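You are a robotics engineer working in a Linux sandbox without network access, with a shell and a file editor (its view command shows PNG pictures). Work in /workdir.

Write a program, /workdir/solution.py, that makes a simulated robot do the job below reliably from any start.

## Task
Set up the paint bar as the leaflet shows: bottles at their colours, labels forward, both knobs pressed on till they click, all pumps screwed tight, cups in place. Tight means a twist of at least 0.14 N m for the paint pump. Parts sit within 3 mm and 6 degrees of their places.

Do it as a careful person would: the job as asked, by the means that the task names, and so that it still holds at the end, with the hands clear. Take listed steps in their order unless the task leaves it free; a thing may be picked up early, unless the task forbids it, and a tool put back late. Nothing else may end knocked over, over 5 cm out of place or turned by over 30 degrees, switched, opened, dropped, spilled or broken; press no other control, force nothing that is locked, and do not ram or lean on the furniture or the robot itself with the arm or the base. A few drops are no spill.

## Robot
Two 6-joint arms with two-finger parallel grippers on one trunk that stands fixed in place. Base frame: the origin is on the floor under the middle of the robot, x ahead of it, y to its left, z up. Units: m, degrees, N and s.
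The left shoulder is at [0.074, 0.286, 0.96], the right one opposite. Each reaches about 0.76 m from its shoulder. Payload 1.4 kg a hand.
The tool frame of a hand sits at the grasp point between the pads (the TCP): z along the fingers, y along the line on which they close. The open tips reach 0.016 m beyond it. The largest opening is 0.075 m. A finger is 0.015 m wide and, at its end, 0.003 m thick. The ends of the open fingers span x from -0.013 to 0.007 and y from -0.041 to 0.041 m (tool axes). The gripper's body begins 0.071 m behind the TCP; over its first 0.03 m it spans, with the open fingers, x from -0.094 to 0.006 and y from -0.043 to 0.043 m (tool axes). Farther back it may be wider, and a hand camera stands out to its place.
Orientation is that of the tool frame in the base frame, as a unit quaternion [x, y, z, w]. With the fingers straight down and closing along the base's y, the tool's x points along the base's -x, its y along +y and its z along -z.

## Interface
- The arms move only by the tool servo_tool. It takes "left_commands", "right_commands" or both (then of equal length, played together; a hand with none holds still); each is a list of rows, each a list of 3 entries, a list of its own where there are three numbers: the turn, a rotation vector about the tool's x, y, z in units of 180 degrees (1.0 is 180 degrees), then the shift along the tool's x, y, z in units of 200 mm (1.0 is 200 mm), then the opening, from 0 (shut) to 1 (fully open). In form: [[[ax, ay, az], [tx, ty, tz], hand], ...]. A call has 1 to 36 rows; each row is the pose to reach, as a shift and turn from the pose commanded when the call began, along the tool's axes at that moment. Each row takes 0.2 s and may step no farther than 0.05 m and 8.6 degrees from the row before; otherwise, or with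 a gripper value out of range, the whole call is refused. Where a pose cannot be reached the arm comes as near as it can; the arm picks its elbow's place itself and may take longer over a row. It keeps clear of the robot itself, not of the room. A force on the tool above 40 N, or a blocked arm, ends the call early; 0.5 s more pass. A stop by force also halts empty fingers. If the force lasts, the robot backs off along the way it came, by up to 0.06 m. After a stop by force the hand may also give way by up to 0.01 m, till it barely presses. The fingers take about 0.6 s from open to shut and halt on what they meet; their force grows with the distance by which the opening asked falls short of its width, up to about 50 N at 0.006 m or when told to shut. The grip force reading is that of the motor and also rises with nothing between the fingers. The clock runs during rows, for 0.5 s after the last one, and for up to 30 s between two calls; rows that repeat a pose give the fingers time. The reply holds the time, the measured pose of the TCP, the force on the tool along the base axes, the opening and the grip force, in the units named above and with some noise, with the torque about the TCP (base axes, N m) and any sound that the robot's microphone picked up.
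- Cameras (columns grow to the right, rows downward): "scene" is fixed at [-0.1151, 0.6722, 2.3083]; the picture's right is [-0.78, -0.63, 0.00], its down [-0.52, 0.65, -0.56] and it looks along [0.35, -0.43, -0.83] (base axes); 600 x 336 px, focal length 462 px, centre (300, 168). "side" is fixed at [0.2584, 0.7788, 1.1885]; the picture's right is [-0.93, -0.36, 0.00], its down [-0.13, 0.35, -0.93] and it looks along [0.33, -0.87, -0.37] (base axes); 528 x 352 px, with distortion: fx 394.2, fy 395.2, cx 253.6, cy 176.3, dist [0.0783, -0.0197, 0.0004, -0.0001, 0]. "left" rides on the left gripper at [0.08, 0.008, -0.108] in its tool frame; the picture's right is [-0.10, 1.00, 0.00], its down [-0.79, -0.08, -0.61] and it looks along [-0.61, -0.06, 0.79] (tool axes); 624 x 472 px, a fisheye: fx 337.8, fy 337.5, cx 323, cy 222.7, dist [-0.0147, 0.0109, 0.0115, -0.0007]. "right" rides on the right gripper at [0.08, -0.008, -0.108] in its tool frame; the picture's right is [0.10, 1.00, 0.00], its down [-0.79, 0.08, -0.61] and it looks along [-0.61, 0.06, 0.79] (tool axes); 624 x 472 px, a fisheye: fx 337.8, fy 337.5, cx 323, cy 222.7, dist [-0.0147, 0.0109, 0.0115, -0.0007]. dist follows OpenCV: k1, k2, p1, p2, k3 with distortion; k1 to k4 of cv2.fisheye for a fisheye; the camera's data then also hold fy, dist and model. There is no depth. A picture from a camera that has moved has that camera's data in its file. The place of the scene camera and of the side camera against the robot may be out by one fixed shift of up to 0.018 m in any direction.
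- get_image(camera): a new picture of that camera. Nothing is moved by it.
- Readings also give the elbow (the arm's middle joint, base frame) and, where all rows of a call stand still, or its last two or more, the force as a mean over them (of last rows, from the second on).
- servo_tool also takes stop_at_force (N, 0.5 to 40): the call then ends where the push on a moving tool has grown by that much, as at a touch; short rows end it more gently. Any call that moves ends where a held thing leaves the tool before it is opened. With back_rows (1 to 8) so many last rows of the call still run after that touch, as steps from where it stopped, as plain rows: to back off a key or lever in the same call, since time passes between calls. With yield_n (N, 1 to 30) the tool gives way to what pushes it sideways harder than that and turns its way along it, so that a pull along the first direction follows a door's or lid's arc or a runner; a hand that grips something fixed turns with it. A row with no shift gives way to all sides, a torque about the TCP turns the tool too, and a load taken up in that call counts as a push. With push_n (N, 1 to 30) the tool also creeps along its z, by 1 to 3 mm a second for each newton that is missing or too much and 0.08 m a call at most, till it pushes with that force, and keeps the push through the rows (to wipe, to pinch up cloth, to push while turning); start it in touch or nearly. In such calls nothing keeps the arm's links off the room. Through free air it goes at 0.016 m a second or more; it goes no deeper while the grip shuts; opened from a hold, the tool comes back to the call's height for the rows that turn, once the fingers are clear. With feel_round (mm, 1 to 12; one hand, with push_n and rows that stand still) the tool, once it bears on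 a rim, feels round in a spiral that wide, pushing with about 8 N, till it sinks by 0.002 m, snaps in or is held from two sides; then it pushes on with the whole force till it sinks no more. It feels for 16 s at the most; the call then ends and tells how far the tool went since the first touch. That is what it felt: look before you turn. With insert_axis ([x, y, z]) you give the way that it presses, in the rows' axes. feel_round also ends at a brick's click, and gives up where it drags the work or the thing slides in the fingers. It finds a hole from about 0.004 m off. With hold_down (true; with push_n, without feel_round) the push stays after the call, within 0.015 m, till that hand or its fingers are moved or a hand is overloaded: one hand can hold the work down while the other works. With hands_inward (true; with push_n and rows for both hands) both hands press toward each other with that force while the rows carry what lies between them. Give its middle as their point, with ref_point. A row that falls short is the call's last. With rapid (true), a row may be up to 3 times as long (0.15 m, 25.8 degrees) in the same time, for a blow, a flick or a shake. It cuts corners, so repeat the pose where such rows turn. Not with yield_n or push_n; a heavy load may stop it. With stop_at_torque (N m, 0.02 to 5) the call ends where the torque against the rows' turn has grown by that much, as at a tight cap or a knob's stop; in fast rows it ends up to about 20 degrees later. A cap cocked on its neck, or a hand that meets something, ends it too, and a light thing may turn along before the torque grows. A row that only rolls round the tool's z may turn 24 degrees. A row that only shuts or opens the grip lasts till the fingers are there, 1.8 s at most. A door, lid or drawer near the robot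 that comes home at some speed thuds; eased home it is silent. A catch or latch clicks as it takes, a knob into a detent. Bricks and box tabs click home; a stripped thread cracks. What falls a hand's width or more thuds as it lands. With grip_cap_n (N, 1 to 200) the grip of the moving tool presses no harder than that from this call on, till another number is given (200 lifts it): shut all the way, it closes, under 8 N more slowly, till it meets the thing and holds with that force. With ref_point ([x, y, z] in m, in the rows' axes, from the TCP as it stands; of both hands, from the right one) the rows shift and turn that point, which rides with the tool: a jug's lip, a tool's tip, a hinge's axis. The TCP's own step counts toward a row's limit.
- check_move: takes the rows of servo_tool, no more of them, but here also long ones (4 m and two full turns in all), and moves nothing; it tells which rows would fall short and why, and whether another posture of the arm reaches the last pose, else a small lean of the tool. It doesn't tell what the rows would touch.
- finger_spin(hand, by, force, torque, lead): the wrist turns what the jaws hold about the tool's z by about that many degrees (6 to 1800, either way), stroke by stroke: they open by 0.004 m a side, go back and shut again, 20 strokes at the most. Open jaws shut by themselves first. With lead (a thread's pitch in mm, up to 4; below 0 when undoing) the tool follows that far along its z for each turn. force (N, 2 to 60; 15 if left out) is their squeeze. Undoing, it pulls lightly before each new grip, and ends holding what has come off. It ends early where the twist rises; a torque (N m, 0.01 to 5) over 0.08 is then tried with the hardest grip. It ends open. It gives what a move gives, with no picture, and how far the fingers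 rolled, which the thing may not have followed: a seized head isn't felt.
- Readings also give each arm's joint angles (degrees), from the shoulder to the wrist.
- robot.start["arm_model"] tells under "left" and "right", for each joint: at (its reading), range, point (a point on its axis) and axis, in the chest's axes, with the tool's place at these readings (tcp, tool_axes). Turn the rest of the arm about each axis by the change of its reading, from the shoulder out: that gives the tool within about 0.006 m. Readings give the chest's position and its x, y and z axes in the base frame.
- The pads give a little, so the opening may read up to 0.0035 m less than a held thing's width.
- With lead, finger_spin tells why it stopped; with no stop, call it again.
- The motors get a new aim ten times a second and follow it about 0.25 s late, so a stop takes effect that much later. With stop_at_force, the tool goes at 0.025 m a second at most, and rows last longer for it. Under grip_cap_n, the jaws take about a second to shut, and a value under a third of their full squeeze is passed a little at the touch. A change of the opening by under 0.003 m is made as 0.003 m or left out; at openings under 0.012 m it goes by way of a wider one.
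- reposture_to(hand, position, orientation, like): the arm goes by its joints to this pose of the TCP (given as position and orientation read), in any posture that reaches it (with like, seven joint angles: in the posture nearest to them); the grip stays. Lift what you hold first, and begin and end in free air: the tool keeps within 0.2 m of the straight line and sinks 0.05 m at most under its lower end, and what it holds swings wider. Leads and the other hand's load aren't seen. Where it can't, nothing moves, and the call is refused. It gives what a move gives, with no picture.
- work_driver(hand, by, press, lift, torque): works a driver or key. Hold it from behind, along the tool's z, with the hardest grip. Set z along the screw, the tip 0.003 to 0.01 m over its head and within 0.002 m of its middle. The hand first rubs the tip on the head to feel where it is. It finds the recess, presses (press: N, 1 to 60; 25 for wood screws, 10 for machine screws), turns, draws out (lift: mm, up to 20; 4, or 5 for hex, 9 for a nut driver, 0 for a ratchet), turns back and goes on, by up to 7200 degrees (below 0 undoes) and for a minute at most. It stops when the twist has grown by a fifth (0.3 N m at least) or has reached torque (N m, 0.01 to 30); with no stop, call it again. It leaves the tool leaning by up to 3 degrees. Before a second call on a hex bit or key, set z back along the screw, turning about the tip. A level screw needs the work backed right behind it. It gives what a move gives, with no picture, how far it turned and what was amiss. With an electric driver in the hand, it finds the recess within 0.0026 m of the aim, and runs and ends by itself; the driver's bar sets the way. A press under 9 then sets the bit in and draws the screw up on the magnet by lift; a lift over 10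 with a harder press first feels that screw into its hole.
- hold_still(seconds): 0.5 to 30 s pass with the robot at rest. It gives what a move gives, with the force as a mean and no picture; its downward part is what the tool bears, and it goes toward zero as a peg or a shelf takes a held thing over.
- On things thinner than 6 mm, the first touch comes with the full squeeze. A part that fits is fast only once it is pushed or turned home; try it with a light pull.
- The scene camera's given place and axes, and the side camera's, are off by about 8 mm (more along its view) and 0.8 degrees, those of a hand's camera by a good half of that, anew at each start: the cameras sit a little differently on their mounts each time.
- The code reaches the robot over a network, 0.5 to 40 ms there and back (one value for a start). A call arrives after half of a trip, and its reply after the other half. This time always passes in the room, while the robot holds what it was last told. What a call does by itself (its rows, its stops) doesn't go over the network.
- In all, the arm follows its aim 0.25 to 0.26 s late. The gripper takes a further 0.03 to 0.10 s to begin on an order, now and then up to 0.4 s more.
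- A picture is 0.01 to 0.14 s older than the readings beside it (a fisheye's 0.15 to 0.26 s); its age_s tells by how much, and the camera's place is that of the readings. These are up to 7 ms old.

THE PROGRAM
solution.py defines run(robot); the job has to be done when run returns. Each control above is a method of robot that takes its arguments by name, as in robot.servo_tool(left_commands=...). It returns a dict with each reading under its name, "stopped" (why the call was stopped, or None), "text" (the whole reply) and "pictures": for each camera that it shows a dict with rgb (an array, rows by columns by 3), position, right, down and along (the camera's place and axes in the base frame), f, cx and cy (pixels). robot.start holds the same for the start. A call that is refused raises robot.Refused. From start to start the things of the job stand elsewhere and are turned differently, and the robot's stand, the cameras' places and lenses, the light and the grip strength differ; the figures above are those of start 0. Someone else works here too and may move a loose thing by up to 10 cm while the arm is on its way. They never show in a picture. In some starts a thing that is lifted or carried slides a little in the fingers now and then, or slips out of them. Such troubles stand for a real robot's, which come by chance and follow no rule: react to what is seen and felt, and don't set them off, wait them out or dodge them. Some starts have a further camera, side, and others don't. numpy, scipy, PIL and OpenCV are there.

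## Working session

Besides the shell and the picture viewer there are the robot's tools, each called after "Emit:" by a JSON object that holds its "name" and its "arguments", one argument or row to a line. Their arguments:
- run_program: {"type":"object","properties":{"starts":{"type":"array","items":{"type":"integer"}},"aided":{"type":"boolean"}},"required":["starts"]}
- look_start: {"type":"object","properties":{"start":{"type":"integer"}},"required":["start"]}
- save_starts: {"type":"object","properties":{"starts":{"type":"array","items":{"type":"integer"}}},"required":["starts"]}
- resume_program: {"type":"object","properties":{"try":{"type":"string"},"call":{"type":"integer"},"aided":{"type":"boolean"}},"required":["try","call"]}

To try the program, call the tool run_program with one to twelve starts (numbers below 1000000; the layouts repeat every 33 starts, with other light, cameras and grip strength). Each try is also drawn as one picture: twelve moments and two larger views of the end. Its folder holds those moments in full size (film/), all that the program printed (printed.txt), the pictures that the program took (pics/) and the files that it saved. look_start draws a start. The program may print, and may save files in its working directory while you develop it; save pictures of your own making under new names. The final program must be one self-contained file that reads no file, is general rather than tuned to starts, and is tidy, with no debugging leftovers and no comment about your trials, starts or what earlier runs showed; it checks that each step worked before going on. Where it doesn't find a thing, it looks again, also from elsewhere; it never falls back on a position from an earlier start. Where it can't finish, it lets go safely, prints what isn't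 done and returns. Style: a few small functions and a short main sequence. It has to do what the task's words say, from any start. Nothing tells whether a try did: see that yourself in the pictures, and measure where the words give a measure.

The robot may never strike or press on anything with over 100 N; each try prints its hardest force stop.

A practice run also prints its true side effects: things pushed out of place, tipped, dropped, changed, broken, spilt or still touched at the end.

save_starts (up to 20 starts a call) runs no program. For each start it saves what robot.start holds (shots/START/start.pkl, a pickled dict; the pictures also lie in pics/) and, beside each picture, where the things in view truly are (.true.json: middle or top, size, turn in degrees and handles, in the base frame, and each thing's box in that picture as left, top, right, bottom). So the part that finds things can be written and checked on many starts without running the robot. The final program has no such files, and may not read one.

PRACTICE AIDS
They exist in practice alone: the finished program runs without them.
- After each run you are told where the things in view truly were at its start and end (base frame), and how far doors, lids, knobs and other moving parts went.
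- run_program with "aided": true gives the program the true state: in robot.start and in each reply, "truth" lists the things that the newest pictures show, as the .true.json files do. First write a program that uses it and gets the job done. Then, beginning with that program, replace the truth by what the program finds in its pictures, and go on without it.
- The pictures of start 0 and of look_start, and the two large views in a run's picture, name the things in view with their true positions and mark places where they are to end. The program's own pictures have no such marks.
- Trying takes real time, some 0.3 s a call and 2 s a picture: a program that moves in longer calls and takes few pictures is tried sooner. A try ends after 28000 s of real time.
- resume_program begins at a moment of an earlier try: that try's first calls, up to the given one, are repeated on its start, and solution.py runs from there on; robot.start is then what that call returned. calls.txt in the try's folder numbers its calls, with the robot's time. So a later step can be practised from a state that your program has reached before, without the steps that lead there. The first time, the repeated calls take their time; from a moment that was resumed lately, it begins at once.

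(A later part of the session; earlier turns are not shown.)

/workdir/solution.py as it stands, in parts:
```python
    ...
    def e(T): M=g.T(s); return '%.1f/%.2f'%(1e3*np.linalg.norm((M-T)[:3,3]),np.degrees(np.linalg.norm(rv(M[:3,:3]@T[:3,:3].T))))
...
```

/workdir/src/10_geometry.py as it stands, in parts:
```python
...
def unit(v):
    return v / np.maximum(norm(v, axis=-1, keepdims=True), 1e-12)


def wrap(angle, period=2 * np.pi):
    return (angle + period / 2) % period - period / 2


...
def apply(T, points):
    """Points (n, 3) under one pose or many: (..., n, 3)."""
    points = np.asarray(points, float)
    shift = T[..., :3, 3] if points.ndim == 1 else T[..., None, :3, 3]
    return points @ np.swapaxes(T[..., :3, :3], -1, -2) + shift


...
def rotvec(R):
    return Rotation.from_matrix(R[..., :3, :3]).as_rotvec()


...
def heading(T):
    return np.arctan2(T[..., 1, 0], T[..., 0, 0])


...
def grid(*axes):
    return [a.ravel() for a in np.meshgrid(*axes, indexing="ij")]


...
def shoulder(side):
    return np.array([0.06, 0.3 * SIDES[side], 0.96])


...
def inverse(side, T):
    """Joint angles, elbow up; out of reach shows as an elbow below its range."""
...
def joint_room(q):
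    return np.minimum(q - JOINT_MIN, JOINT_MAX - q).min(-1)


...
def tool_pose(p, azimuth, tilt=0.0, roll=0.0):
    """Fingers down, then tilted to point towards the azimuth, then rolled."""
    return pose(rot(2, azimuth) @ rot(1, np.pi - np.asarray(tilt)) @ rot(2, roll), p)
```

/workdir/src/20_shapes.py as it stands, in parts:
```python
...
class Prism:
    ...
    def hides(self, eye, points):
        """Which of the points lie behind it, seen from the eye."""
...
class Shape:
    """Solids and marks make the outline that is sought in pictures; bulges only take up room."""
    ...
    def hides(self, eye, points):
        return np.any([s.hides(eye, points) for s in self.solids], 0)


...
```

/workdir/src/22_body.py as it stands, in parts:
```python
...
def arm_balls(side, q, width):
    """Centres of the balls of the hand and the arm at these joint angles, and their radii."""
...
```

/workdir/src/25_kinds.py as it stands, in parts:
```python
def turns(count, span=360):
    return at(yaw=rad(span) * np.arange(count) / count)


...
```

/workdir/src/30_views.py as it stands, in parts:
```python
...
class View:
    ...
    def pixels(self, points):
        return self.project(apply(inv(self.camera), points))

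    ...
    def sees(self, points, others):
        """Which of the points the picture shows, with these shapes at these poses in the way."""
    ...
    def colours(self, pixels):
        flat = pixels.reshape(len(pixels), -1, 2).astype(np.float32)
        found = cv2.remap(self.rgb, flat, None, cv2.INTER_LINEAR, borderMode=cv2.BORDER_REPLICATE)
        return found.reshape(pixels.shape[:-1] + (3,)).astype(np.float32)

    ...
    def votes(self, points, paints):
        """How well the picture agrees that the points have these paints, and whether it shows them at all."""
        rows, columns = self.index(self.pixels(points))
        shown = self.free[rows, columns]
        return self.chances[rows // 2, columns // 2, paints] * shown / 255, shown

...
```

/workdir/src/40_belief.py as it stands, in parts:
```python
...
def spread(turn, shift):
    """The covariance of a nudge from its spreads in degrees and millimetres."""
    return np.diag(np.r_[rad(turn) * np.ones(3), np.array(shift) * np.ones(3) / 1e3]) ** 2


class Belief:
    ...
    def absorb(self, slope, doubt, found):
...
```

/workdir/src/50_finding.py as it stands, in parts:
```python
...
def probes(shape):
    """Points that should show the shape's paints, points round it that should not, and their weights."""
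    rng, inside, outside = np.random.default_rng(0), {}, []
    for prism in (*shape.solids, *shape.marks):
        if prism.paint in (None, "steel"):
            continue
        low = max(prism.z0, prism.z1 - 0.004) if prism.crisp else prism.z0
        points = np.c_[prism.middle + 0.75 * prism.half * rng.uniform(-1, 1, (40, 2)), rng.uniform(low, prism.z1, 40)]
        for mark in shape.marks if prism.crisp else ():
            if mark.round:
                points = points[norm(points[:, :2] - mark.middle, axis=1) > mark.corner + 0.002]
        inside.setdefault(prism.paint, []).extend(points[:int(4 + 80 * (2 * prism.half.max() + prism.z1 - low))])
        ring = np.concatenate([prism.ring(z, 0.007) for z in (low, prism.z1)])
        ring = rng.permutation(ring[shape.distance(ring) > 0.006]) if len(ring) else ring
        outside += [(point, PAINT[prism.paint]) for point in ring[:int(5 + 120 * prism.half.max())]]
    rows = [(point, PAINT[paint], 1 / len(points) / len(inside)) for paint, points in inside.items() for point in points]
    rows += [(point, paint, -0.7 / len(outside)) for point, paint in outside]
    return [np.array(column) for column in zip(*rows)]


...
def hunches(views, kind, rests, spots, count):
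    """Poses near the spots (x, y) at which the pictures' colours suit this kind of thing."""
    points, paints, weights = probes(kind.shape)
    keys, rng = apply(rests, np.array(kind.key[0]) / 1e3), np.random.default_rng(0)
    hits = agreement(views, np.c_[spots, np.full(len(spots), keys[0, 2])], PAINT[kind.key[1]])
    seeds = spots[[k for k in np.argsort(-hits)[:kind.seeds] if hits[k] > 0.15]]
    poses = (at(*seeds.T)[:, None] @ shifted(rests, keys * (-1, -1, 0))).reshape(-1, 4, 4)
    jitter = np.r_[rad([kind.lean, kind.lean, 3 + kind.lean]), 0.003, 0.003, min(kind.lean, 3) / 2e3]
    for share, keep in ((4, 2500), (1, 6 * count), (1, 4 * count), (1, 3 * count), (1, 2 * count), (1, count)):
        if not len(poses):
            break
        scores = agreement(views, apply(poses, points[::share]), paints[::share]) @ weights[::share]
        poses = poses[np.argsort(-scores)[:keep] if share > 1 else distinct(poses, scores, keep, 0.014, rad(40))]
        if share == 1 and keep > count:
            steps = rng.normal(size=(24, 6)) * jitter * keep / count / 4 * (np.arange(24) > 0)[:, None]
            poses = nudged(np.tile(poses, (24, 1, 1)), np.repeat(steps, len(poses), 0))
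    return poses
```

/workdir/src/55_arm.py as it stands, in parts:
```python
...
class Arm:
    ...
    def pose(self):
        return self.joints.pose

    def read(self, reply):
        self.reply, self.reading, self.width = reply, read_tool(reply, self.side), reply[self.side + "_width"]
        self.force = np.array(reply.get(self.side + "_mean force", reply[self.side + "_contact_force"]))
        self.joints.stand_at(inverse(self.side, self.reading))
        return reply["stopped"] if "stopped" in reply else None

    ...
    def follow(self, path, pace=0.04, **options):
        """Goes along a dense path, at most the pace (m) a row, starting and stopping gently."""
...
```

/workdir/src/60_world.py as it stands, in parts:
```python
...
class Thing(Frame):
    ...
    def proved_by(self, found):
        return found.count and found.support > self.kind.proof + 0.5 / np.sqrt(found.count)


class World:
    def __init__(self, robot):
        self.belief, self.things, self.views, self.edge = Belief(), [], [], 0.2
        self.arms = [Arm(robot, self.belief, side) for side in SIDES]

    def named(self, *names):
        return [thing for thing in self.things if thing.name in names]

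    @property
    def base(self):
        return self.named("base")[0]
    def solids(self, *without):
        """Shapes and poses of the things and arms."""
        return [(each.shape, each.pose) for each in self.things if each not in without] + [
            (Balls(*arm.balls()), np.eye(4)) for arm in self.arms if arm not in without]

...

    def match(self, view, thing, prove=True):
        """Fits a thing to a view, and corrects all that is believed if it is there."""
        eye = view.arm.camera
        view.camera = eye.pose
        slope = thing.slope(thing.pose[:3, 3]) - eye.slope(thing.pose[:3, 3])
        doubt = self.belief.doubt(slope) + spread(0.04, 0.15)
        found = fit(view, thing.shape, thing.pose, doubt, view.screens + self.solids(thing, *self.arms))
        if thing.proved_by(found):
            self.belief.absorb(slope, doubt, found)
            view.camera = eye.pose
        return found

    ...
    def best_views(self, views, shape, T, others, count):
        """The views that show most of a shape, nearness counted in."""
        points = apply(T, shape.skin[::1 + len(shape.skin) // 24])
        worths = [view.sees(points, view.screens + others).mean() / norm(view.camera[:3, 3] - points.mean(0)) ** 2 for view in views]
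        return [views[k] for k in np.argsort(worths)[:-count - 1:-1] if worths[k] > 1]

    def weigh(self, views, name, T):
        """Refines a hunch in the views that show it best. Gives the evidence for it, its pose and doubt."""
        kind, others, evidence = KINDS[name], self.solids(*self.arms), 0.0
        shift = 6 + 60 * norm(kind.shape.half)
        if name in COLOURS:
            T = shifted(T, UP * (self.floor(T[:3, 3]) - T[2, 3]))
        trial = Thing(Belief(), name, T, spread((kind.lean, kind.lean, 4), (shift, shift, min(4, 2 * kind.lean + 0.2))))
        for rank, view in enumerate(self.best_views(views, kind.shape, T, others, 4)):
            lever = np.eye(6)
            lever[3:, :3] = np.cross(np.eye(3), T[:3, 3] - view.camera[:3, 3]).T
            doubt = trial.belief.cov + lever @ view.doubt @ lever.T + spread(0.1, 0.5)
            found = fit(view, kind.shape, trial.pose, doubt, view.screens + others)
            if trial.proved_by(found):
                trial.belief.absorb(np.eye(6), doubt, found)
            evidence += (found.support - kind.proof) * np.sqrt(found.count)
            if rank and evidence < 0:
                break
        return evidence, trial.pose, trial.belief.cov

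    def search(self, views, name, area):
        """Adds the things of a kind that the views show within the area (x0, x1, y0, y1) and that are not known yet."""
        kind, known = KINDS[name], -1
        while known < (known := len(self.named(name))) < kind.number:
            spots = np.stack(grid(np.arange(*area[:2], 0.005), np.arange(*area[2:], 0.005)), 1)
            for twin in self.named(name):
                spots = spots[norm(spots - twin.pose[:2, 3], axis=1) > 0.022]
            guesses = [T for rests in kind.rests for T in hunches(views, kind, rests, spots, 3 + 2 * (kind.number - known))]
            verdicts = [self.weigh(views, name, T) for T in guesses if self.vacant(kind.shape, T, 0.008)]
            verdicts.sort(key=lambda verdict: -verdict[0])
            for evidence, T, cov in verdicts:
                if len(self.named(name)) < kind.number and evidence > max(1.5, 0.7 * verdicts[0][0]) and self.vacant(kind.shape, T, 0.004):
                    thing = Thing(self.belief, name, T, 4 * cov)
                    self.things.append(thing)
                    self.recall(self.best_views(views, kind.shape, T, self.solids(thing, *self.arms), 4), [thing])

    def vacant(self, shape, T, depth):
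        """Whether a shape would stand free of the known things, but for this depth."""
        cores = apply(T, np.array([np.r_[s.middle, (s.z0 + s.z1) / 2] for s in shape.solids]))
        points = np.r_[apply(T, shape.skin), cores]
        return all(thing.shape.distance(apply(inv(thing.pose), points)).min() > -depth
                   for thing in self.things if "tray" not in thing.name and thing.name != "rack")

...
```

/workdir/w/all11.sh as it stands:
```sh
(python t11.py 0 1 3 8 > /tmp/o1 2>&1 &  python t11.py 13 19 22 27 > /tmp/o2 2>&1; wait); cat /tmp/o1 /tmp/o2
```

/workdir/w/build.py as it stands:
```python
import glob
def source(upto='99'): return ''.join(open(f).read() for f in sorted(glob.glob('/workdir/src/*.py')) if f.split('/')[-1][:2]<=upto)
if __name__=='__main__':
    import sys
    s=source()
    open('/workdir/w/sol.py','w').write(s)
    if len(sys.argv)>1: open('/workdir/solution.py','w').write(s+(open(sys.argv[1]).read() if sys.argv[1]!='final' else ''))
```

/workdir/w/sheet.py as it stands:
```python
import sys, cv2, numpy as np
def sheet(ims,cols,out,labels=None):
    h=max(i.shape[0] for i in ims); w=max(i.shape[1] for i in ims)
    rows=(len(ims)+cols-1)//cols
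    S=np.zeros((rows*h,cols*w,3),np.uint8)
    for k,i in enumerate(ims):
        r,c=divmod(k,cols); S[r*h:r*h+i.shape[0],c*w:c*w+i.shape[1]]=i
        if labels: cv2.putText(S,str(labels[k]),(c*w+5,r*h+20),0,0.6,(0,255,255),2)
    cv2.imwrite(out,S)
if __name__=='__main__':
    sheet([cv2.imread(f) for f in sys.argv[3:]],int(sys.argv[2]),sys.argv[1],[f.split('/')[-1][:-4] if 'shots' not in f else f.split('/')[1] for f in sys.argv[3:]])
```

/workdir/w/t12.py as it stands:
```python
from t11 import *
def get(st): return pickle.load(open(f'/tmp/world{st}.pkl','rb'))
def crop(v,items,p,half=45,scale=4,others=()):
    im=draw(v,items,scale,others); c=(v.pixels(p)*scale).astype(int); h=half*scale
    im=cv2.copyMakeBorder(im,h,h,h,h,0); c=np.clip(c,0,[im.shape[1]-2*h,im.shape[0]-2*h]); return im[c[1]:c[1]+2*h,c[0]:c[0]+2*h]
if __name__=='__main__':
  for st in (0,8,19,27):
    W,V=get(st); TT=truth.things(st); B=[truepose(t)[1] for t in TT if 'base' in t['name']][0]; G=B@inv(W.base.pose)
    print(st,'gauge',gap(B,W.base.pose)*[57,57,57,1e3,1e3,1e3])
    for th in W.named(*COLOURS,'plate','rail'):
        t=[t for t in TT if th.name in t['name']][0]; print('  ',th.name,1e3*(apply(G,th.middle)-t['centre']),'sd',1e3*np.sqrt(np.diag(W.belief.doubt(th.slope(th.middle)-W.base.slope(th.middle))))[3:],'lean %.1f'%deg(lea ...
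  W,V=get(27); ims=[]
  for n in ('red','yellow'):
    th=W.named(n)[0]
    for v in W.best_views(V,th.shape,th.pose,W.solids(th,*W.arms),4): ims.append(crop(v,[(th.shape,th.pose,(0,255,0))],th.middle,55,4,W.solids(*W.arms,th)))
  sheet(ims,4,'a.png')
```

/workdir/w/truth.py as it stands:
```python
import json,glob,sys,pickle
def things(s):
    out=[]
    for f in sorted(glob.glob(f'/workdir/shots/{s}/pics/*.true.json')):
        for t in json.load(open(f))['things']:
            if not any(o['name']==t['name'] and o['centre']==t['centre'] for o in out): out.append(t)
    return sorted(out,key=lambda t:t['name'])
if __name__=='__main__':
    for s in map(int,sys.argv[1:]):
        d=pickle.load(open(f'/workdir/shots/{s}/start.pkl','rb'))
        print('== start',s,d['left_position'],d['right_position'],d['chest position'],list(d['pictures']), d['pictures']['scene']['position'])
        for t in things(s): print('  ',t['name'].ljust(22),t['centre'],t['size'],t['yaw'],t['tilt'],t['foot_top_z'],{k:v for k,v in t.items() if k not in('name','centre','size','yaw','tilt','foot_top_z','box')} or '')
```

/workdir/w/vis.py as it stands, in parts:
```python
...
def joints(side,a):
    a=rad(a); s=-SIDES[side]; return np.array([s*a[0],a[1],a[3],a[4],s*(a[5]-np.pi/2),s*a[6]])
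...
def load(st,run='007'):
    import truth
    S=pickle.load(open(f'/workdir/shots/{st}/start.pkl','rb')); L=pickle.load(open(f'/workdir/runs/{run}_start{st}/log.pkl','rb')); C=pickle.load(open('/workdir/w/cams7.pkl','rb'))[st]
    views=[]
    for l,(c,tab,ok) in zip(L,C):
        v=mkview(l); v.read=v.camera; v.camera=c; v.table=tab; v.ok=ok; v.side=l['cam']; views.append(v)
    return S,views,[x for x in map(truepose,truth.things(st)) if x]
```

View /workdir/w/a.png

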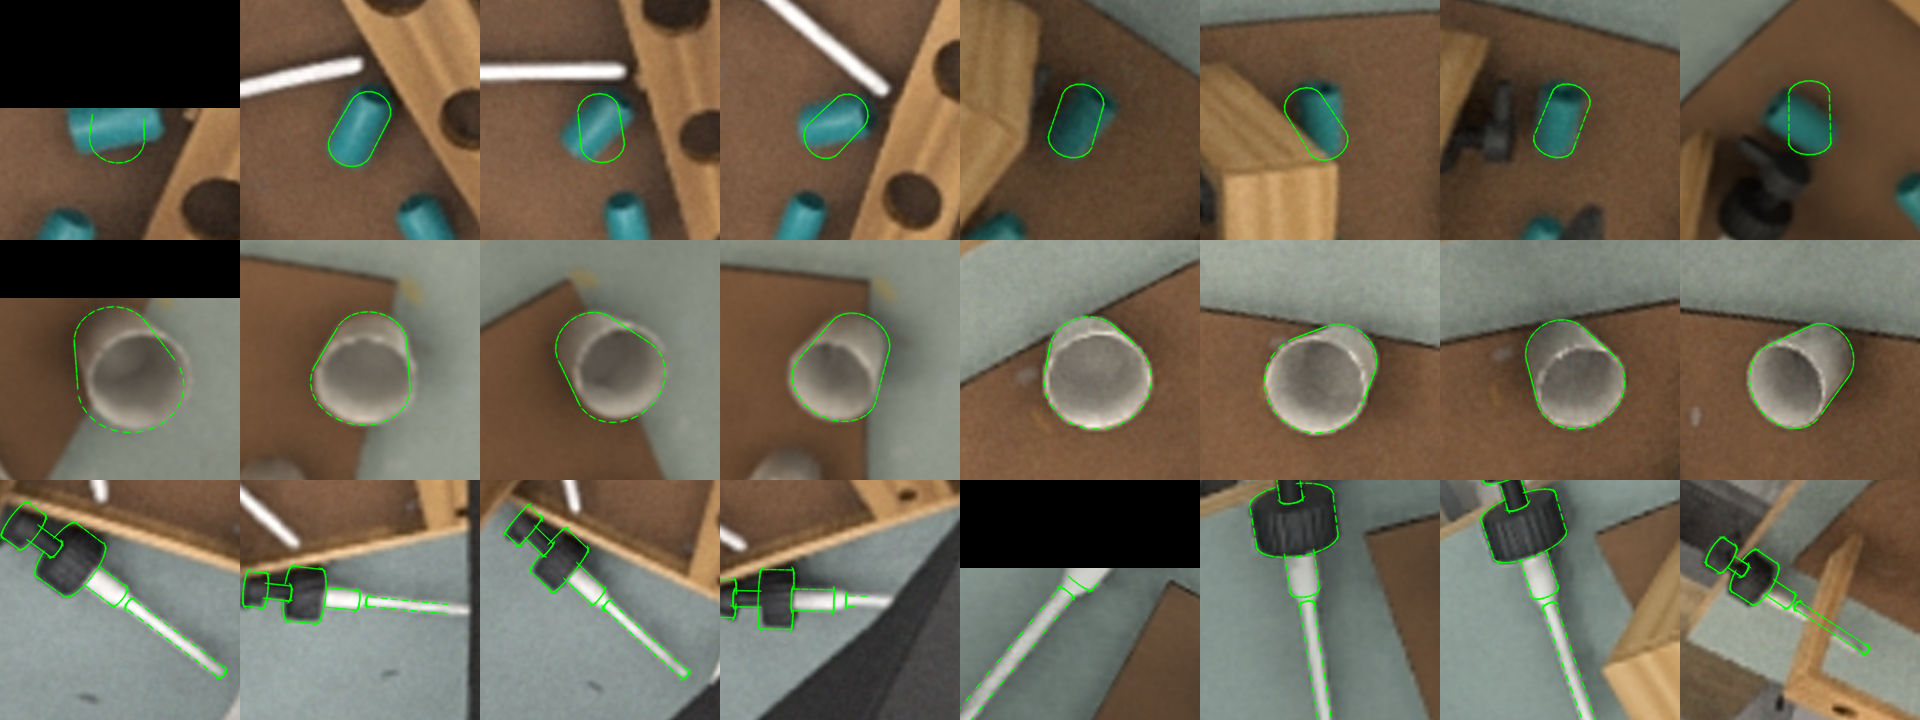

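```bash
cd /workdir; python - <<'E'
p='src/50_finding.py'; s=open(p).read()
s=s.replace("points[:int(4 + 80 * (2 * prism.half.max() + prism.z1 - low))]","points[:int(4 + 16 / len(shape.solids) ** 2 + 80 * (2 * prism.half.max() + prism.z1 - low))]")
s=s.replace("for z in (low, prism.z1)])","for z in (low, (low + prism.z1) / 2, prism.z1)])")
s=s.replace("ring[:int(5 + 120 * prism.half.max())]","ring[:int(5 + 24 / len(shape.solids) ** 2 + 120 * prism.half.max())]")
s=s.replace("    jitter = np.r_[rad([kind.lean, kind.lean, 3 + kind.lean]), 0.003, 0.003, min(kind.lean, 3) / 2e3]","    jitter = np.r_[rad([kind.lean ** 2 / 6, kind.lean ** 2 / 6, 3 + kind.lean]), 0.003, 0.003, min(kind.lean, 3) / 2e3]")
open(p,'w').write(s)
p='src/60_world.py'; s=open(p).read()
s=s.replace("shift = 6 + 60 * norm(kind.shape.half)","shift, turn = 6 + 60 * norm(kind.shape.half), 3 + 0.2 / norm(kind.shape.half)").replace("spread((kind.lean, kind.lean, 4), (shift","spread((kind.lean, kind.lean, turn), (shift")
s=s.replace('''            verdicts.sort(key=lambda verdict: -verdict[0])
''','''            verdicts = sorted((each for each in verdicts if self.vacant(kind.shape, each[1], 0.004)), key=lambda each: -each[0])
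''')
open(p,'w').write(s)
E
cd w;  sed -i "s/\[round(t.pose.*'right tray')\],//" t11.py; sh all11.sh
```

```text
0 base 1, blue 1, red 5, yellow 2, white 2, plate 2, rail 1, cup 2, cup 1, cup 1, cup 2, knob 61 (93/90), knob 2 (85/90), pump 7, pump 7, pump 7, pump 6 edge 0.308 MISSING []
   21s
1 base 1, blue 3, red 3, yellow 3, white 3, plate 1, rail 2, cup 4, cup 3, cup 4, cup 3, knob 3, knob 124 (90/0), pump 6, pump 4, pump 8, pump 6 edge 0.208 MISSING []
   21s
3 base 0, blue 2, red 5, yellow 2, white 4, plate 1, rail 1, cup 1, cup 2, cup 2, cup 2, knob 6 (85/90), knob 90 (84/90), pump 9, pump 6, pump 5, pump 8 edge 0.368 MISSING []
   21s
8 base 0, blue 3, red 6, yellow 4, white 4, plate 2, rail 2, cup 2, cup 3, cup 3, cup 3, knob 86 (94/90), knob 2, pump 7, pump 6, pump 7, pump 12 edge 0.308 MISSING []
   22s
13 base 0, blue 3, red 6, yellow 3, white 3, plate 2, rail 2, cup 2, cup 2, cup 3, cup 3 (3/0), knob 76, knob 2 (93/90), pump 10, pump 9, pump 8, pump 2 edge 0.312 MISSING []
   19s
19 base 1, blue 6, red 7, yellow 6, white 5, plate 1, rail 3, cup 6, cup 5, cup 5, cup 5, knob 116 (91/0), knob 3, pump 11, pump 8, pump 13, pump 8 edge 0.312 MISSING []
   21s
22 base 1, blue 2, red 2, yellow 1, white 2, plate 2, rail 2, cup 4, cup 4, cup 2, cup 3, knob 53 (87/0), knob 4, pump 8, pump 9, pump 10, pump 6 edge 0.316 MISSING []
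   21s
27 base 1, blue 4, red 8, yellow 3, white 4, plate 1, rail 2, cup 2, cup 2, cup 3, cup 3, knob 40 (94/90), knob 3 (95/90), pump 7, pump 7, pump 4, pump 10 edge 0.312 MISSING []
   22s
```

```bash
cd /workdir; cat >> src/50_finding.py <<'E'
def label_sign(view, T, others):
    """Above zero where the bottle's front shows print, below where it is plain."""
    points = apply(T, np.stack(grid(np.linspace(-0.012, 0.012, 7), [-0.024], np.linspace(0.04, 0.072, 14)), 1))
    facing, seen = -T[:3, 1] @ unit(view.camera[:3, 3] - points[0]), view.sees(points, others).reshape(7, 14).all(1)
    if facing < 0.2 or seen.sum() < 3:
        return 0.0
    light = np.log(view.colours(view.pixels(points)).mean(-1) + 10).reshape(7, 14)[seen]
    return seen.mean() * facing * np.clip(np.median(abs(light[:, 2:] - light[:, :-2]).mean(1)) / 0.06 - 1, -1, 1)


def hole_sign(view, T, others):
    """Above zero where the knob's lower end is dark in its middle, below where it is plain."""
    points = apply(T, np.concatenate([apply(turns(8), (radius, 0, -0.0145)) for radius in (0.0015, 0.0065)]))
    facing = -T[:3, 2] @ unit(view.camera[:3, 3] - points[0])
    if facing < 0.3 or not view.sees(points, others).all():
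        return 0.0
    middle, rim = np.log(view.colours(view.pixels(points))[:, 1:].mean(-1) + 3).reshape(2, 8)
    return facing ** 2 * np.clip((np.median(rim) - middle.mean()) / 0.12 - 1, -1, 1)


def spout_sign(view, T, others):
    """Above zero where the pump's spout shows black, below where something else shows there."""
    points, eye = apply(T, np.linspace((0.015, 0, 0.031), (0.025, 0, 0.031), 5)), view.camera[:3, 3]
    seen = view.sees(points, others) & ~PUMP.hides(apply(inv(T), eye), apply(inv(T), 2 * points - eye))
    return (seen * (view.votes(points, PAINT["black"])[0] - 0.3)).mean()


# The ways round that the outline does not tell apart, and the sign that does.
SIGNS = {"knob": (pose(rot(0, [0, np.pi])), hole_sign), "pump": (turns(36), spout_sign), **dict.fromkeys(COLOURS, (turns(4), label_sign))}


E
python - <<'E'
p='src/60_world.py'; s=open(p).read()
s=s.replace('''        found = fit(view, thing.shape, thing.pose, doubt, view.screens + self.solids(thing, *self.arms))
        if thing.proved_by(found):
            self.belief.absorb(slope, doubt, found)
            view.camera = eye.pose
''','''        others = view.screens + self.solids(thing, *self.arms)
        found = fit(view, thing.shape, thing.pose, doubt, others)
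        if thing.proved_by(found):
            self.belief.absorb(slope, doubt, found)
            view.camera = eye.pose
            thing.read_signs(view, others)
''').replace("def match(self, view, thing, prove=True):","def match(self, view, thing):")
s=s.replace('''

class World:''','''
    def read_signs(self, view, others):
        """Gathers signs of which way round it lies, and takes the likeliest way."""
        if self.name in SIGNS:
            ways, sign = SIGNS[self.name]
            self.signs = self.signs + np.array([sign(view, T, others) for T in self.pose @ ways])
            best = np.argmax(self.signs)
            self.local, self.signs = self.local @ ways[best], np.roll(self.signs, -best)


class World:''',1)
s=s.replace("self.solids(thing, *self.arms), 4), [thing])","self.solids(thing, *self.arms), 7), [thing])")
open(p,'w').write(s)
E
cd w; sh all11.sh >/dev/null; cat > t17.py <<'E'
from t12 import *
ims=[];ip=[]
for st in (0,1,3,8,13,19,22,27):
    W,V=get(st); TT=truth.things(st); o=[]
    for th in W.named(*COLOURS):
        t=[t for t in TT if th.name in t['name']][0]; o.append('%s %d err %d %s'%(th.name[0],t['yaw'],deg(wrap(heading(th.pose)-rad(t['yaw']))),th.signs.round(1)))
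    print(st,' | '.join(o))
    for th in W.named('knob'):
        oth=W.solids(th,*W.arms); vs=[v for v in V if v.sees(th.middle[None],oth)[0]]; v=max(vs,key=lambda v:abs(th.pose[:3,2]@unit(v.camera[:3,3]-th.middle))/norm(v.camera[:3,3]-th.middle))
        im=crop(v,[(Shape([rod('teal',2,-15,-14)]),th.pose,(0,0,255))],th.middle,24,5).copy(); cv2.putText(im,'%d %s'%(st,th.signs.round(1)),(5,20),0,0.6,(0,255,255),2); ims.append(im)
    for th in W.named('pump')[-2:]:
        v=W.best_views(V,th.shape,th.pose,W.solids(th,*W.arms),1)[0]; im=crop(v,[(Shape(PUMP.bulk[-1:]),th.pose,(0,255,0))],apply(th.pose,(0,0,.02)),40,3).copy(); cv2.putText(im,'%d %.1f %.1f'%(st,th.signs[0],th.signs[6:-5].max()),(5,20),0,0.6,(0,255,255),2); ip.append(im)
sheet(ims+ip,8,'a.png')
E
python t17.py
```

```text
0 b -96 err 0 [ 4.1 -0.5  0.  -0.3] | r -167 err 0 [ 0.3 -2.3  0.1  0. ] | y -94 err 0 [ 3.6 -0.9  0.  -0.9] | w -83 err 0 [ 4.2 -0.9  0.  -0.6]
1 b -13 err 0 [ 1.3  0.  -0.3 -1.8] | r -87 err 0 [ 1.   0.2  0.  -0.3] | y -89 err 0 [ 3.1 -0.4  0.  -0.6] | w -17 err 0 [ 2.1  0.   0.  -3. ]
3 b -113 err -3 [ 3.4 -1.2  0.   0. ] | r -7 err 0 [ 1.6  0.   0.  -1.4] | y -92 err 0 [ 4.  -0.8  0.  -0.5] | w 130 err 0 [ 0.   0.  -3.  -0.2]
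8 b -101 err 1 [ 3.9 -0.2  0.  -0.2] | r -136 err 0 [ 2.1 -0.3 -0.2  0. ] | y -96 err 0 [ 3.6 -1.   0.  -0.3] | w -87 err 0 [ 2.  -1.5  0.   0. ]
13 b -96 err 0 [ 1.6 -0.9  0.   0. ] | r -136 err 1 [ 0.9 -1.2  0.   0. ] | y -179 err -91 [ 0.   0.  -2.8 -1.1] | w -85 err 0 [ 1.6 -1.1  0.   0. ]
19 b -96 err 0 [ 4.1 -0.2  0.  -0.3] | r -87 err 0 [ 1.5  0.3  0.  -0.1] | y -94 err 0 [ 3.5 -1.   0.  -0.6] | w -85 err 0 [ 1.6 -1.5  0.  -0.2]
22 b -96 err 0 [ 4.1 -0.5  0.  -0.3] | r -87 err 0 [ 1.3 -0.3  0.  -0.2] | y -154 err 0 [ 1.7 -2.5 -0.4  0. ] | w 26 err 0 [ 0.7  0.  -0.9 -3.1]
27 b -94 err 0 [ 3.  -1.1  0.   0. ] | r 112 err 0 [ 0.  -0.1 -1.9 -0.5] | y -92 err -1 [ 3.8 -0.9  0.  -0.2] | w 7 err -1 [ 1.   0.   0.  -2.5]
```

View /workdir/w/a.png

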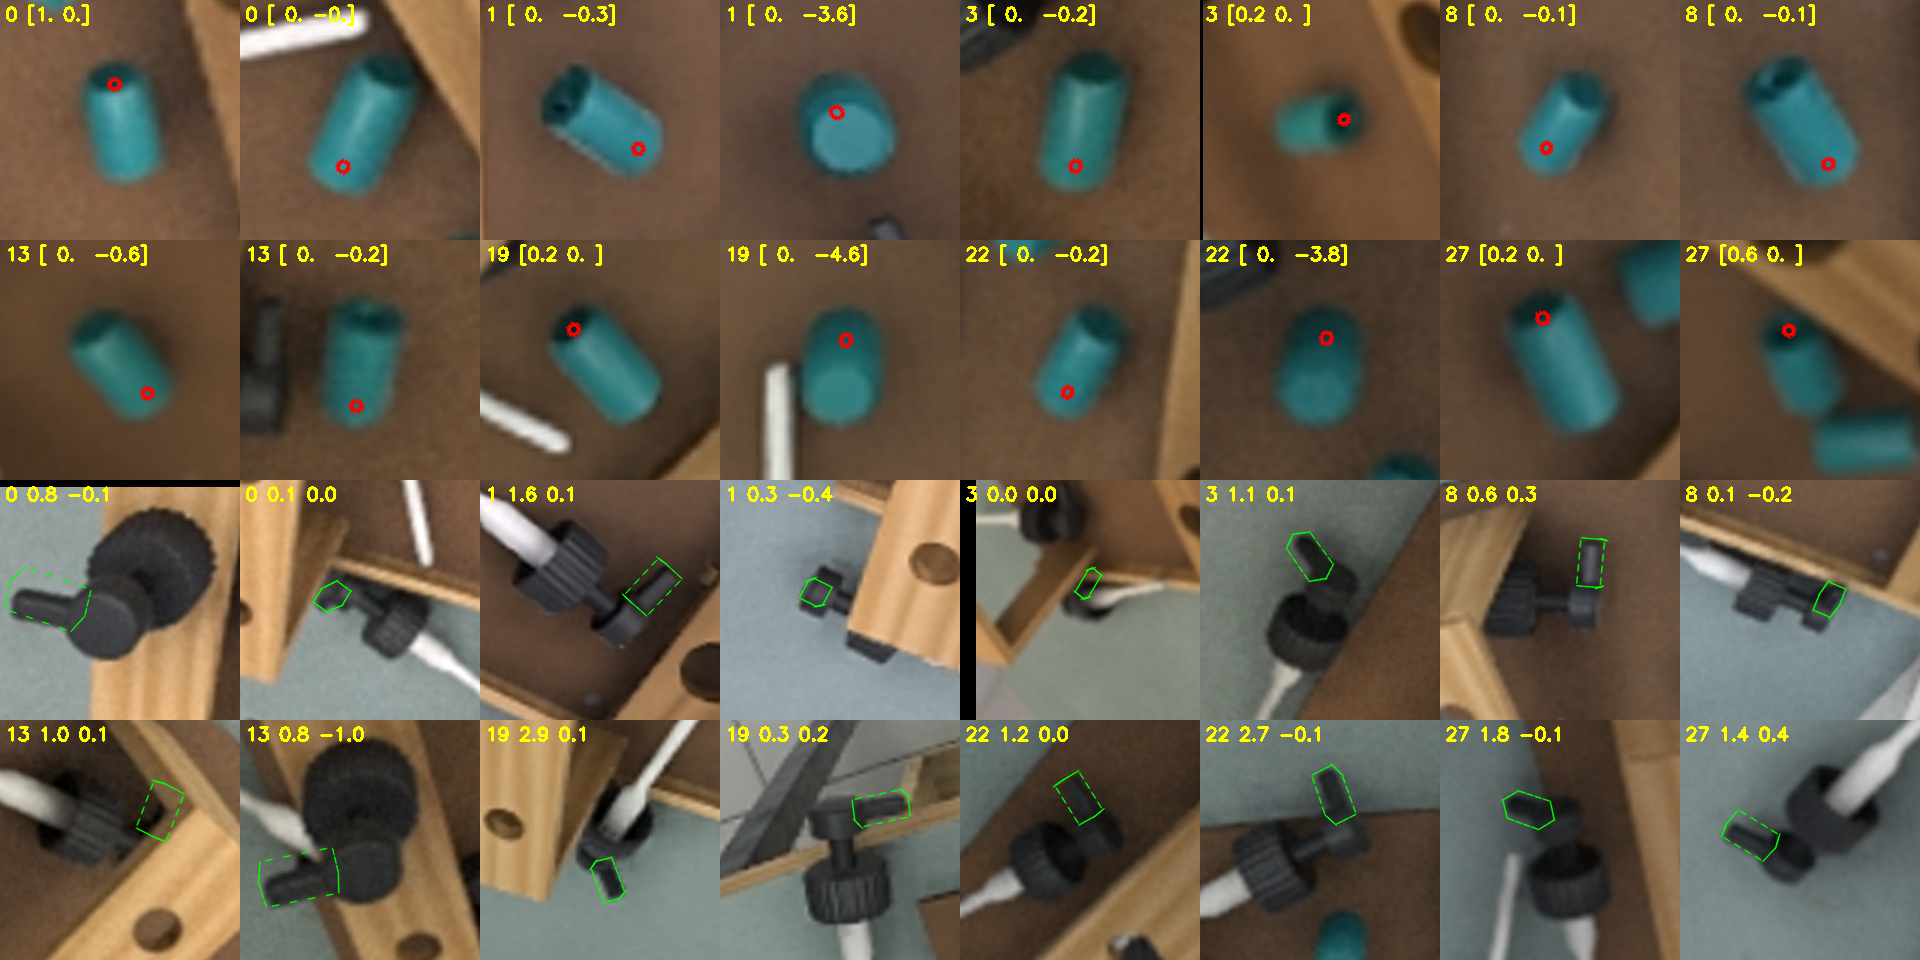

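```bash
cd /workdir; cat > w/p_body.py <<'E'
def run(robot):
    import os,pickle
    st=int(os.getcwd().split('start')[-1]); rng=np.random.default_rng(st); W=World(robot); out=[]
    for a in W.arms:
        s=SIDES[a.side]; az=rad(40*s); q=inverse(a.side,tool_pose(shoulder(a.side)+[.27*np.cos(az),.27*np.sin(az),.07],az,rad(8)))
        a.follow(np.linspace(a.joints.q,q,40)[1:])
    for k in range(500):
        a=W.arms[k%2]; s=SIDES[a.side]
        while True:
            T=tool_pose([rng.uniform(.18,.5),s*rng.uniform(-.2,.5),rng.uniform(.75,1.08)],rng.uniform(-2,2),rng.uniform(0,1.6),rng.uniform(-3.14,3.14)); q=inverse(a.side,T)
            if joint_room(q)>0.03: break
        D=inv(a.reading)@T; r=robot.check_move(**{a.side+'_commands':[[(rotvec(D)/np.pi).tolist(),(D[:3,3]/0.2).tolist(),1.0]]})
        out.append((a.side,q,r['text']))
        if k<5: print(r['text'][:400],list(r))
    pickle.dump(out,open('body.pkl','wb'))
E
python w/build.py w/p_body.py
```

```text
(no output)
```

Emit:
{"name": "run_program", "arguments": {
  "starts": [0,1,2],
  "aided": true
}}

```text
start 0: the program ran to its end; ended at 15 s after 502 calls; force stops 0; side effects: none; picture: runs/008_start0/film.png
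truly, at the start (base frame, m): paint bar base middle [0.553, -0.079, 0.816], turned -95.0 degrees; white paint bottle middle [0.726, 0.201, 0.808], turned -83.0 degrees; portion cup middle [0.46, 0.313, 0.762], turned -90.0 degrees; yellow paint bottle middle [0.535, 0.225, 0.814], turned -94.0 degrees; portion cup middle [0.457, 0.204, 0.762], turned 136.0 degrees; red paint bottle middle [0.717, 0.285, 0.808], turned -167.0 degrees; portion cup middle [0.39, 0.313, 0.762], turned -90.0 degrees; blue paint bottle middle [0.535, 0.313, 0.814], turned -96.0 degrees; portion cup middle [0.372, 0.199, 0.762], turned 154.0 degrees; neck plate middle [0.511, -0.309, 0.758], turned 2.0 degrees; cup rail middle [0.51, 0.137, 0.754], turned 0.0 degrees; paint pump middle [0.424, -0.411, 0.761], turned -14.0 degrees; paint pump middle [0.486, -0.473, 0.823], turned 2.0 degrees; paint pump middle [0.591, -0.43, 0.761], turned -67.0 degrees; paint pump middle [0.727, -0.374, 0.755], turned -25.0 degrees; post knob middle [0.463, -0.357, 0.755], turned 37.0 degrees
truly, at the end (base frame, m): paint bar base middle [0.553, -0.079, 0.816], turned -95.0 degrees; white paint bottle middle [0.726, 0.201, 0.808], turned -83.0 degrees; portion cup middle [0.46, 0.313, 0.762], turned -90.0 degrees; yellow paint bottle middle [0.535, 0.225, 0.814], turned -94.0 degrees; portion cup middle [0.457, 0.204, 0.762], turned 136.0 degrees; red paint bottle middle [0.717, 0.285, 0.808], turned -167.0 degrees; portion cup middle [0.39, 0.313, 0.762], turned -90.0 degrees; blue paint bottle middle [0.535, 0.313, 0.814], turned -96.0 degrees; portion cup middle [0.372, 0.199, 0.762], turned 154.0 degrees; neck plate middle [0.511, -0.309, 0.758], turned 2.0 degrees; cup rail middle [0.51,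 0.137, 0.754], turned 0.0 degrees; paint pump middle [0.424, -0.411, 0.761], turned -14.0 degrees; paint pump middle [0.486, -0.473, 0.823], turned 2.0 degrees; paint pump middle [0.591, -0.43, 0.761], turned -67.0 degrees; paint pump middle [0.727, -0.374, 0.755], turned -25.0 degrees; post knob middle [0.463, -0.357, 0.755], turned 37.0 degrees
every row is in reach ['stopped', 'text', 'every row is in reach', 'truth', 'pictures']
every row is in reach ['stopped', 'text', 'every row is in reach', 'truth', 'pictures']
every row is in reach ['stopped', 'text', 'every row is in reach', 'truth', 'pictures']
every row is in reach ['stopped', 'text', 'every row is in reach', 'truth', 'pictures']
every row is in reach ['stopped', 'text', 'every row is in reach', 'truth', 'pictures']

start 1: the program ran to its end; ended at 20 s after 502 calls; force stops 0; side effects: none; picture: runs/008_start1/film.png
truly, at the start (base frame, m): paint bar base middle [0.448, -0.038, 0.816], turned -90.0 degrees; white paint bottle middle [0.611, 0.246, 0.808], turned -17.0 degrees; portion cup middle [0.384, 0.355, 0.762], turned 158.0 degrees; yellow paint bottle middle [0.46, 0.269, 0.814], turned -89.0 degrees; portion cup middle [0.383, 0.255, 0.762], turned 4.0 degrees; red paint bottle middle [0.525, 0.363, 0.814], turned -87.0 degrees; portion cup middle [0.29, 0.363, 0.762], turned -90.0 degrees; blue paint bottle middle [0.45, 0.355, 0.814], turned -13.0 degrees; portion cup middle [0.29, 0.283, 0.762], turned -90.0 degrees; neck plate middle [0.411, -0.248, 0.758], turned 0.0 degrees; cup rail middle [0.303, 0.119, 0.753], turned 97.0 degrees; paint pump middle [0.285, -0.382, 0.758], turned -132.0 degrees; paint pump middle [0.369, -0.371, 0.761], turned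 -163.0 degrees; paint pump middle [0.488, -0.354, 0.761], turned 166.0 degrees; paint pump middle [0.641, -0.39, 0.749], turned -7.0 degrees; post knob middle [0.305, -0.317, 0.761], turned -90.0 degrees
truly, at the end (base frame, m): paint bar base middle [0.448, -0.038, 0.816], turned -90.0 degrees; white paint bottle middle [0.611, 0.246, 0.808], turned -17.0 degrees; portion cup middle [0.384, 0.355, 0.762], turned 158.0 degrees; yellow paint bottle middle [0.46, 0.269, 0.814], turned -89.0 degrees; portion cup middle [0.383, 0.255, 0.762], turned 4.0 degrees; red paint bottle middle [0.525, 0.363, 0.814], turned -87.0 degrees; portion cup middle [0.29, 0.363, 0.762], turned -90.0 degrees; blue paint bottle middle [0.45, 0.355, 0.814], turned -13.0 degrees; portion cup middle [0.29, 0.283, 0.762], turned -90.0 degrees; neck plate middle [0.411, -0.248, 0.758], turned 0.0 degrees; cup rail middle [0.303, 0.119, 0.753], turned 97.0 degrees; paint pump middle [0.285, -0.382, 0.758], turned -132.0 degrees; paint pump middle [0.369, -0.371, 0.761], turned -163.0 degrees; paint pump middle [0.488, -0.354, 0.761], turned 166.0 degrees; paint pump middle [0.641, -0.39, 0.749], turned -7.0 degrees; post knob middle [0.305, -0.317, 0.761], turned -90.0 degrees
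every row is in reach ['stopped', 'text', 'every row is in reach', 'truth', 'pictures']
every row is in reach ['stopped', 'text', 'every row is in reach', 'truth', 'pictures']
left hand would fall short: row 1 (row 1: the arm would meet the robot's body; short by 0.063 m and 21.0 degrees; no clear posture reaches the last pose from here; it does with the tool turned by [-1.0, 8.0, -13.0] degrees about the base axes) ['stopped', 'text', 'left hand would fall short', 'truth', 'pictures']
every row is in reach ['stopped', 'text', 'every row is in reach', 'truth', 'pictures']
left hand would fall short: row 1 (row 1: joint 4 at its end (1 is at the shoulder); short by 0.361 m and 75.0 degrees; another posture of the arm reaches the last pose) ['stopped', 'text', 'left hand would fall short', 'truth', 'pictures']

start 2: the program ran to its end; ended at 7 s after 502 calls; force stops 0; side effects: none; picture: runs/008_start2/film.png
truly, at the start (base frame, m): paint bar base middle [0.453, -0.077, 0.816], turned -90.0 degrees; white paint bottle middle [0.618, 0.222, 0.808], turned 54.0 degrees; portion cup middle [0.36, 0.313, 0.762], turned -90.0 degrees; yellow paint bottle middle [0.434, 0.201, 0.814], turned 4.0 degrees; portion cup middle [0.372, 0.199, 0.762], turned -8.0 degrees; red paint bottle middle [0.525, 0.313, 0.814], turned -87.0 degrees; portion cup middle [0.29, 0.313, 0.762], turned -90.0 degrees; blue paint bottle middle [0.435, 0.313, 0.814], turned -96.0 degrees; portion cup middle [0.266, 0.232, 0.762], turned -149.0 degrees; neck plate middle [0.421, -0.294, 0.758], turned -1.0 degrees; cup rail middle [0.41, 0.137, 0.754], turned 0.0 degrees; paint pump middle [0.283, -0.49, 0.761], turned 94.0 degrees; paint pump middle [0.43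, -0.493, 0.755], turned -13.0 degrees; paint pump middle [0.475, -0.4, 0.761], turned 5.0 degrees; paint pump middle [0.572, -0.417, 0.762], turned -48.0 degrees; post knob middle [0.336, -0.383, 0.755], turned -118.0 degrees
truly, at the end (base frame, m): paint bar base middle [0.453, -0.077, 0.816], turned -90.0 degrees; white paint bottle middle [0.618, 0.222, 0.808], turned 54.0 degrees; portion cup middle [0.36, 0.313, 0.762], turned -90.0 degrees; yellow paint bottle middle [0.434, 0.201, 0.814], turned 4.0 degrees; portion cup middle [0.372, 0.199, 0.762], turned -8.0 degrees; red paint bottle middle [0.525, 0.313, 0.814], turned -87.0 degrees; portion cup middle [0.29, 0.313, 0.762], turned -90.0 degrees; blue paint bottle middle [0.435, 0.313, 0.814], turned -96.0 degrees; portion cup middle [0.266, 0.232, 0.762], turned -149.0 degrees; neck plate middle [0.421, -0.294, 0.758], turned -1.0 degrees; cup rail middle [0.41, 0.137, 0.754], turned 0.0 degrees; paint pump middle [0.283, -0.49, 0.761], turned 94.0 degrees; paint pump middle [0.43, -0.493, 0.755], turned -13.0 degrees; paint pump middle [0.475, -0.4, 0.761], turned 5.0 degrees; paint pump middle [0.572, -0.417, 0.762], turned -48.0 degrees; post knob middle [0.336, -0.383, 0.755], turned -118.0 degrees
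left hand would fall short: row 1 (row 1: the arm would meet the robot's body; short by 0.011 m and 3.0 degrees; no clear posture reaches the last pose from here; it does with the tool turned by [0.0, 15.0, 2.0] degrees about the base axes) ['stopped', 'text', 'left hand would fall short', 'truth', 'pictures']
every row is in reach ['stopped', 'text', 'every row is in reach', 'truth', 'pictures']
every row is in reach ['stopped', 'text', 'every row is in reach', 'truth', 'pictures']
right hand would fall short: row 1 (row 1: joint 6 at its end (1 is at the shoulder); short by 0.325 m and 100.0 degrees; another posture of the arm reaches the last pose) ['stopped', 'text', 'right hand would fall short', 'truth', 'pictures']
every row is in reach ['stopped', 'text', 'every row is in reach', 'truth', 'pictures']
```

```bash
cd /workdir/w; cat > t18.py <<'E'
from vis import *
import re,collections
R=[x for st in (0,1,2) for x in pickle.load(open(f'/workdir/runs/008_start{st}/body.pkl','rb'))]
print(collections.Counter(re.sub(r'[-\d.]+','#',t.split('row 1: ')[-1].split(';')[0]) for s,q,t in R))
ok=[(s,q) for s,q,t in R if 'every' in t]; bad=[]
for s,q,t in R:
    if 'body' in t:
        m=re.search(r'short by ([\d.]+) m and ([\d.]+)',t); bad.append((s,q,float(m[1]),float(m[2])))
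im=np.full((700,1400,3),255,np.uint8)
def P(p,k): return (int(350+p[1]*600),int(350-p[0]*900)) if k==0 else (int(900+p[0]*900),int(350-(p[2]-0.9)*900))
for s,q in ok:
    c,r=arm_balls(s,q,0.075); c=c*[1,SIDES[s],1]
    for p,rr in zip(c[50:-3],r[50:-3]):
        cv2.circle(im,P(p,0),1,(200,200,200),-1)
        if abs(p[1])<0.15: cv2.circle(im,P(p-[rr,0,0],1),1,(200,200,200),-1)
for s,q,d,a in bad:
    if d<0.03 and a<10:
        c,r=arm_balls(s,q,0.075); c=c*[1,SIDES[s],1]; k=np.argmin((c[:,0]-r)[:-3]); p=c[k]-[r[k],0,0]
        hand=c[:-9]; up=c[-4:]; dd=(cdist(hand,np.r_[up,[shoulder('left')]])-r[:-9,None]).min(); 
        print('%.3f'%d,deg(q).round(0),'rearmost',k,p.round(2).tolist(),'hand-upper %.3f'%dd,'hand-fore %.3f'%(cdist(c[:67],c[-8:-3])-r[:67,None]).min())
        cv2.circle(im,P(p,0),3,(0,0,255),-1); cv2.circle(im,P(p,1),3,(0,0,255),-1)
print(len(c),len(bad)); cv2.imwrite('a.png',im)
E
python t18.py | head -50
```

```text
Counter({'every row is in reach': 1260, "the arm would meet the robot's body": 122, 'joint # at its end (# is at the shoulder)': 116, 'joint #, # at its end (# is at the shoulder)': 2})
0.022 [-85.  -5. 147.  17. -74. -69.] rearmost 75 [0.01, 0.31, 1.22] hand-upper 0.154 hand-fore 0.087
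0.007 [ 41.  55. 128.  65.  61.  45.] rearmost 66 [0.1, 0.36, 0.88] hand-upper 0.089 hand-fore 0.064
0.017 [-60.  -2. 156. -35. -23. -40.] rearmost 75 [0.02, 0.29, 1.22] hand-upper 0.147 hand-fore 0.090
0.006 [-60.  36. 102.  12.  -6. -42.] rearmost 75 [0.1, 0.15, 1.17] hand-upper 0.246 hand-fore 0.089
0.007 [ 40.  -9. 151.  33.   0. -72.] rearmost 75 [-0.0, 0.28, 1.22] hand-upper 0.131 hand-fore 0.082
0.012 [-60.  14. 120.  39.   9.  35.] rearmost 75 [0.06, 0.23, 1.22] hand-upper 0.181 hand-fore 0.079
0.019 [-26. -12. 157.  30.   4.  76.] rearmost 75 [-0.02, 0.32, 1.22] hand-upper 0.111 hand-fore 0.083
0.011 [ 36.  46. 135.  76.  47.  -3.] rearmost 21 [0.14, 0.3, 0.89] hand-upper 0.046 hand-fore 0.057
0.028 [-47.  28. 128.  51. -12.  22.] rearmost 75 [0.11, 0.4, 1.19] hand-upper 0.102 hand-fore 0.073
0.015 [-73.  20. 115.  19. -14.   1.] rearmost 75 [0.05, 0.19, 1.21] hand-upper 0.225 hand-fore 0.087
0.007 [  30.  -19.  150.   58.    9. -114.] rearmost 75 [-0.04, 0.27, 1.21] hand-upper 0.069 hand-fore 0.069
0.009 [ 49.  14. 140.  44.  29. -50.] rearmost 75 [0.07, 0.24, 1.22] hand-upper 0.132 hand-fore 0.077
0.004 [ -3. -42. 150.  28.  26.  11.] rearmost 75 [-0.14, 0.29, 1.16] hand-upper 0.068 hand-fore 0.084
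0.010 [ 71.  20. 120.  53.  18. -62.] rearmost 75 [0.05, 0.2, 1.21] hand-upper 0.204 hand-fore 0.072
0.016 [ -42.   -1.  148.   55.  -48. -104.] rearmost 75 [0.02, 0.29, 1.22] hand-upper 0.111 hand-fore 0.071
0.007 [ 30. -18. 155.  36.  -2. -71.] rearmost 75 [-0.04, 0.33, 1.21] hand-upper 0.114 hand-fore 0.080
0.007 [ 77.  41. 132.  29.  66.   7.] rearmost 75 [0.06, 0.49, 1.16] hand-upper 0.130 hand-fore 0.083
0.008 [ 18.  -3. 156.  43.  51. -29.] rearmost 75 [0.02, 0.3, 1.22] hand-upper 0.060 hand-fore 0.077
0.009 [-80.  31. 146.  67. -65.  41.] rearmost 75 [0.04, 0.45, 1.19] hand-upper 0.097 hand-fore 0.063
0.016 [82. 56. 56. 83. 38. 82.] rearmost 65 [0.03, -0.12, 0.9] hand-upper 0.210 hand-fore 0.051
0.011 [-79.  49. 107. -21. -78.  55.] rearmost 75 [0.06, 0.08, 1.13] hand-upper 0.225 hand-fore 0.085
0.024 [ -8. -44. 143.  46. -20.   9.] rearmost 75 [-0.15, 0.28, 1.15] hand-upper 0.049 hand-fore 0.076
0.018 [ -4.  17. 153.  18. -26.  53.] rearmost 75 [0.11, 0.29, 1.21] hand-upper 0.133 hand-fore 0.087
0.007 [67. 66. 51. 79. 16. 78.] rearmost 65 [0.11, -0.14, 0.87] hand-upper 0.213 hand-fore 0.054
0.019 [-57.  16. 141.   8. -16. -98.] rearmost 75 [0.07, 0.22, 1.21] hand-upper 0.181 hand-fore 0.089
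0.022 [ 29.  28. 137.  74.  57.  95.] rearmost 65 [0.1, 0.37, 0.86] hand-upper 0.113 hand-fore 0.058
0.022 [ 53.  33. 128.  59.  25. -24.] rearmost 75 [0.11, 0.17, 1.18] hand-upper 0.096 hand-fore 0.068
0.004 [-27. -32. 144.  60. -13. -23.] rearmost 75 [-0.09, 0.25, 1.18] hand-upper 0.036 hand-fore 0.068
0.008 [-90.  32. 149.   3. -43.  53.] rearmost 70 [0.01, 0.52, 0.94] hand-upper 0.153 hand-fore 0.090
0.008 [-53.  39. 123.  63. -12. 112.] rearmost 75 [0.13, 0.45, 1.17] hand-upper 0.161 hand-fore 0.066
79 122
```

```bash
cd /workdir/w; cat >> t18.py <<'E'
im=np.full((600,1500,3),255,np.uint8)
def P(p,k): return (int(450-p[1]*700),int(480-p[0]*900)) if k==0 else (int(1050+p[0]*900),int(300-(p[2]-0.9)*900))
for L,col in ((ok,(170,170,170)),(bad,(0,0,255))):
  for s,q,*e in L:
    c,r=arm_balls(s,q,0.075); c=(c*[1,SIDES[s],1])[:71]; r=r[:71]
    if e and e[0]<0.03: col=(255,0,0)
    elif e: col=(0,0,255)
    k=np.argmin(c[:,0]-r); p=c[k]-[r[k],0,0]
    cv2.circle(im,P(p,0),2,col,-1); cv2.circle(im,P(p,1),2,col,-1)
for x in np.arange(0,.5,.1): cv2.putText(im,'%.1f'%x,(0,P([x,0,0],0)[1]),0,.5,0); cv2.putText(im,'%.1f'%x,(P([x,0,0],1)[0],590),0,.5,0)
for y in np.arange(-.3,.7,.1): cv2.putText(im,'%.1f'%y,(P([0,y,0],0)[0],590),0,.5,0)
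for z in np.arange(.7,1.3,.1): cv2.putText(im,'%.1f'%z,(960,P([0,0,z],1)[1]),0,.5,0)
cv2.imwrite('a.png',im)
E
python t18.py >/dev/null; python - <<'E'
import cv2,sys
sys.path.insert(0,'/workdir/w')
from sheet import sheet
ims=[cv2.imread('/workdir/w/a.png')]
r=cv2.hconcat([cv2.resize(cv2.imread(f'/workdir/shots/{s}/pics/000_scene.png'),(750,420)) for s in (3,9)])
cv2.imwrite('/workdir/w/a.png',cv2.vconcat([ims[0],r]))
E
```

```text
(no output)
```

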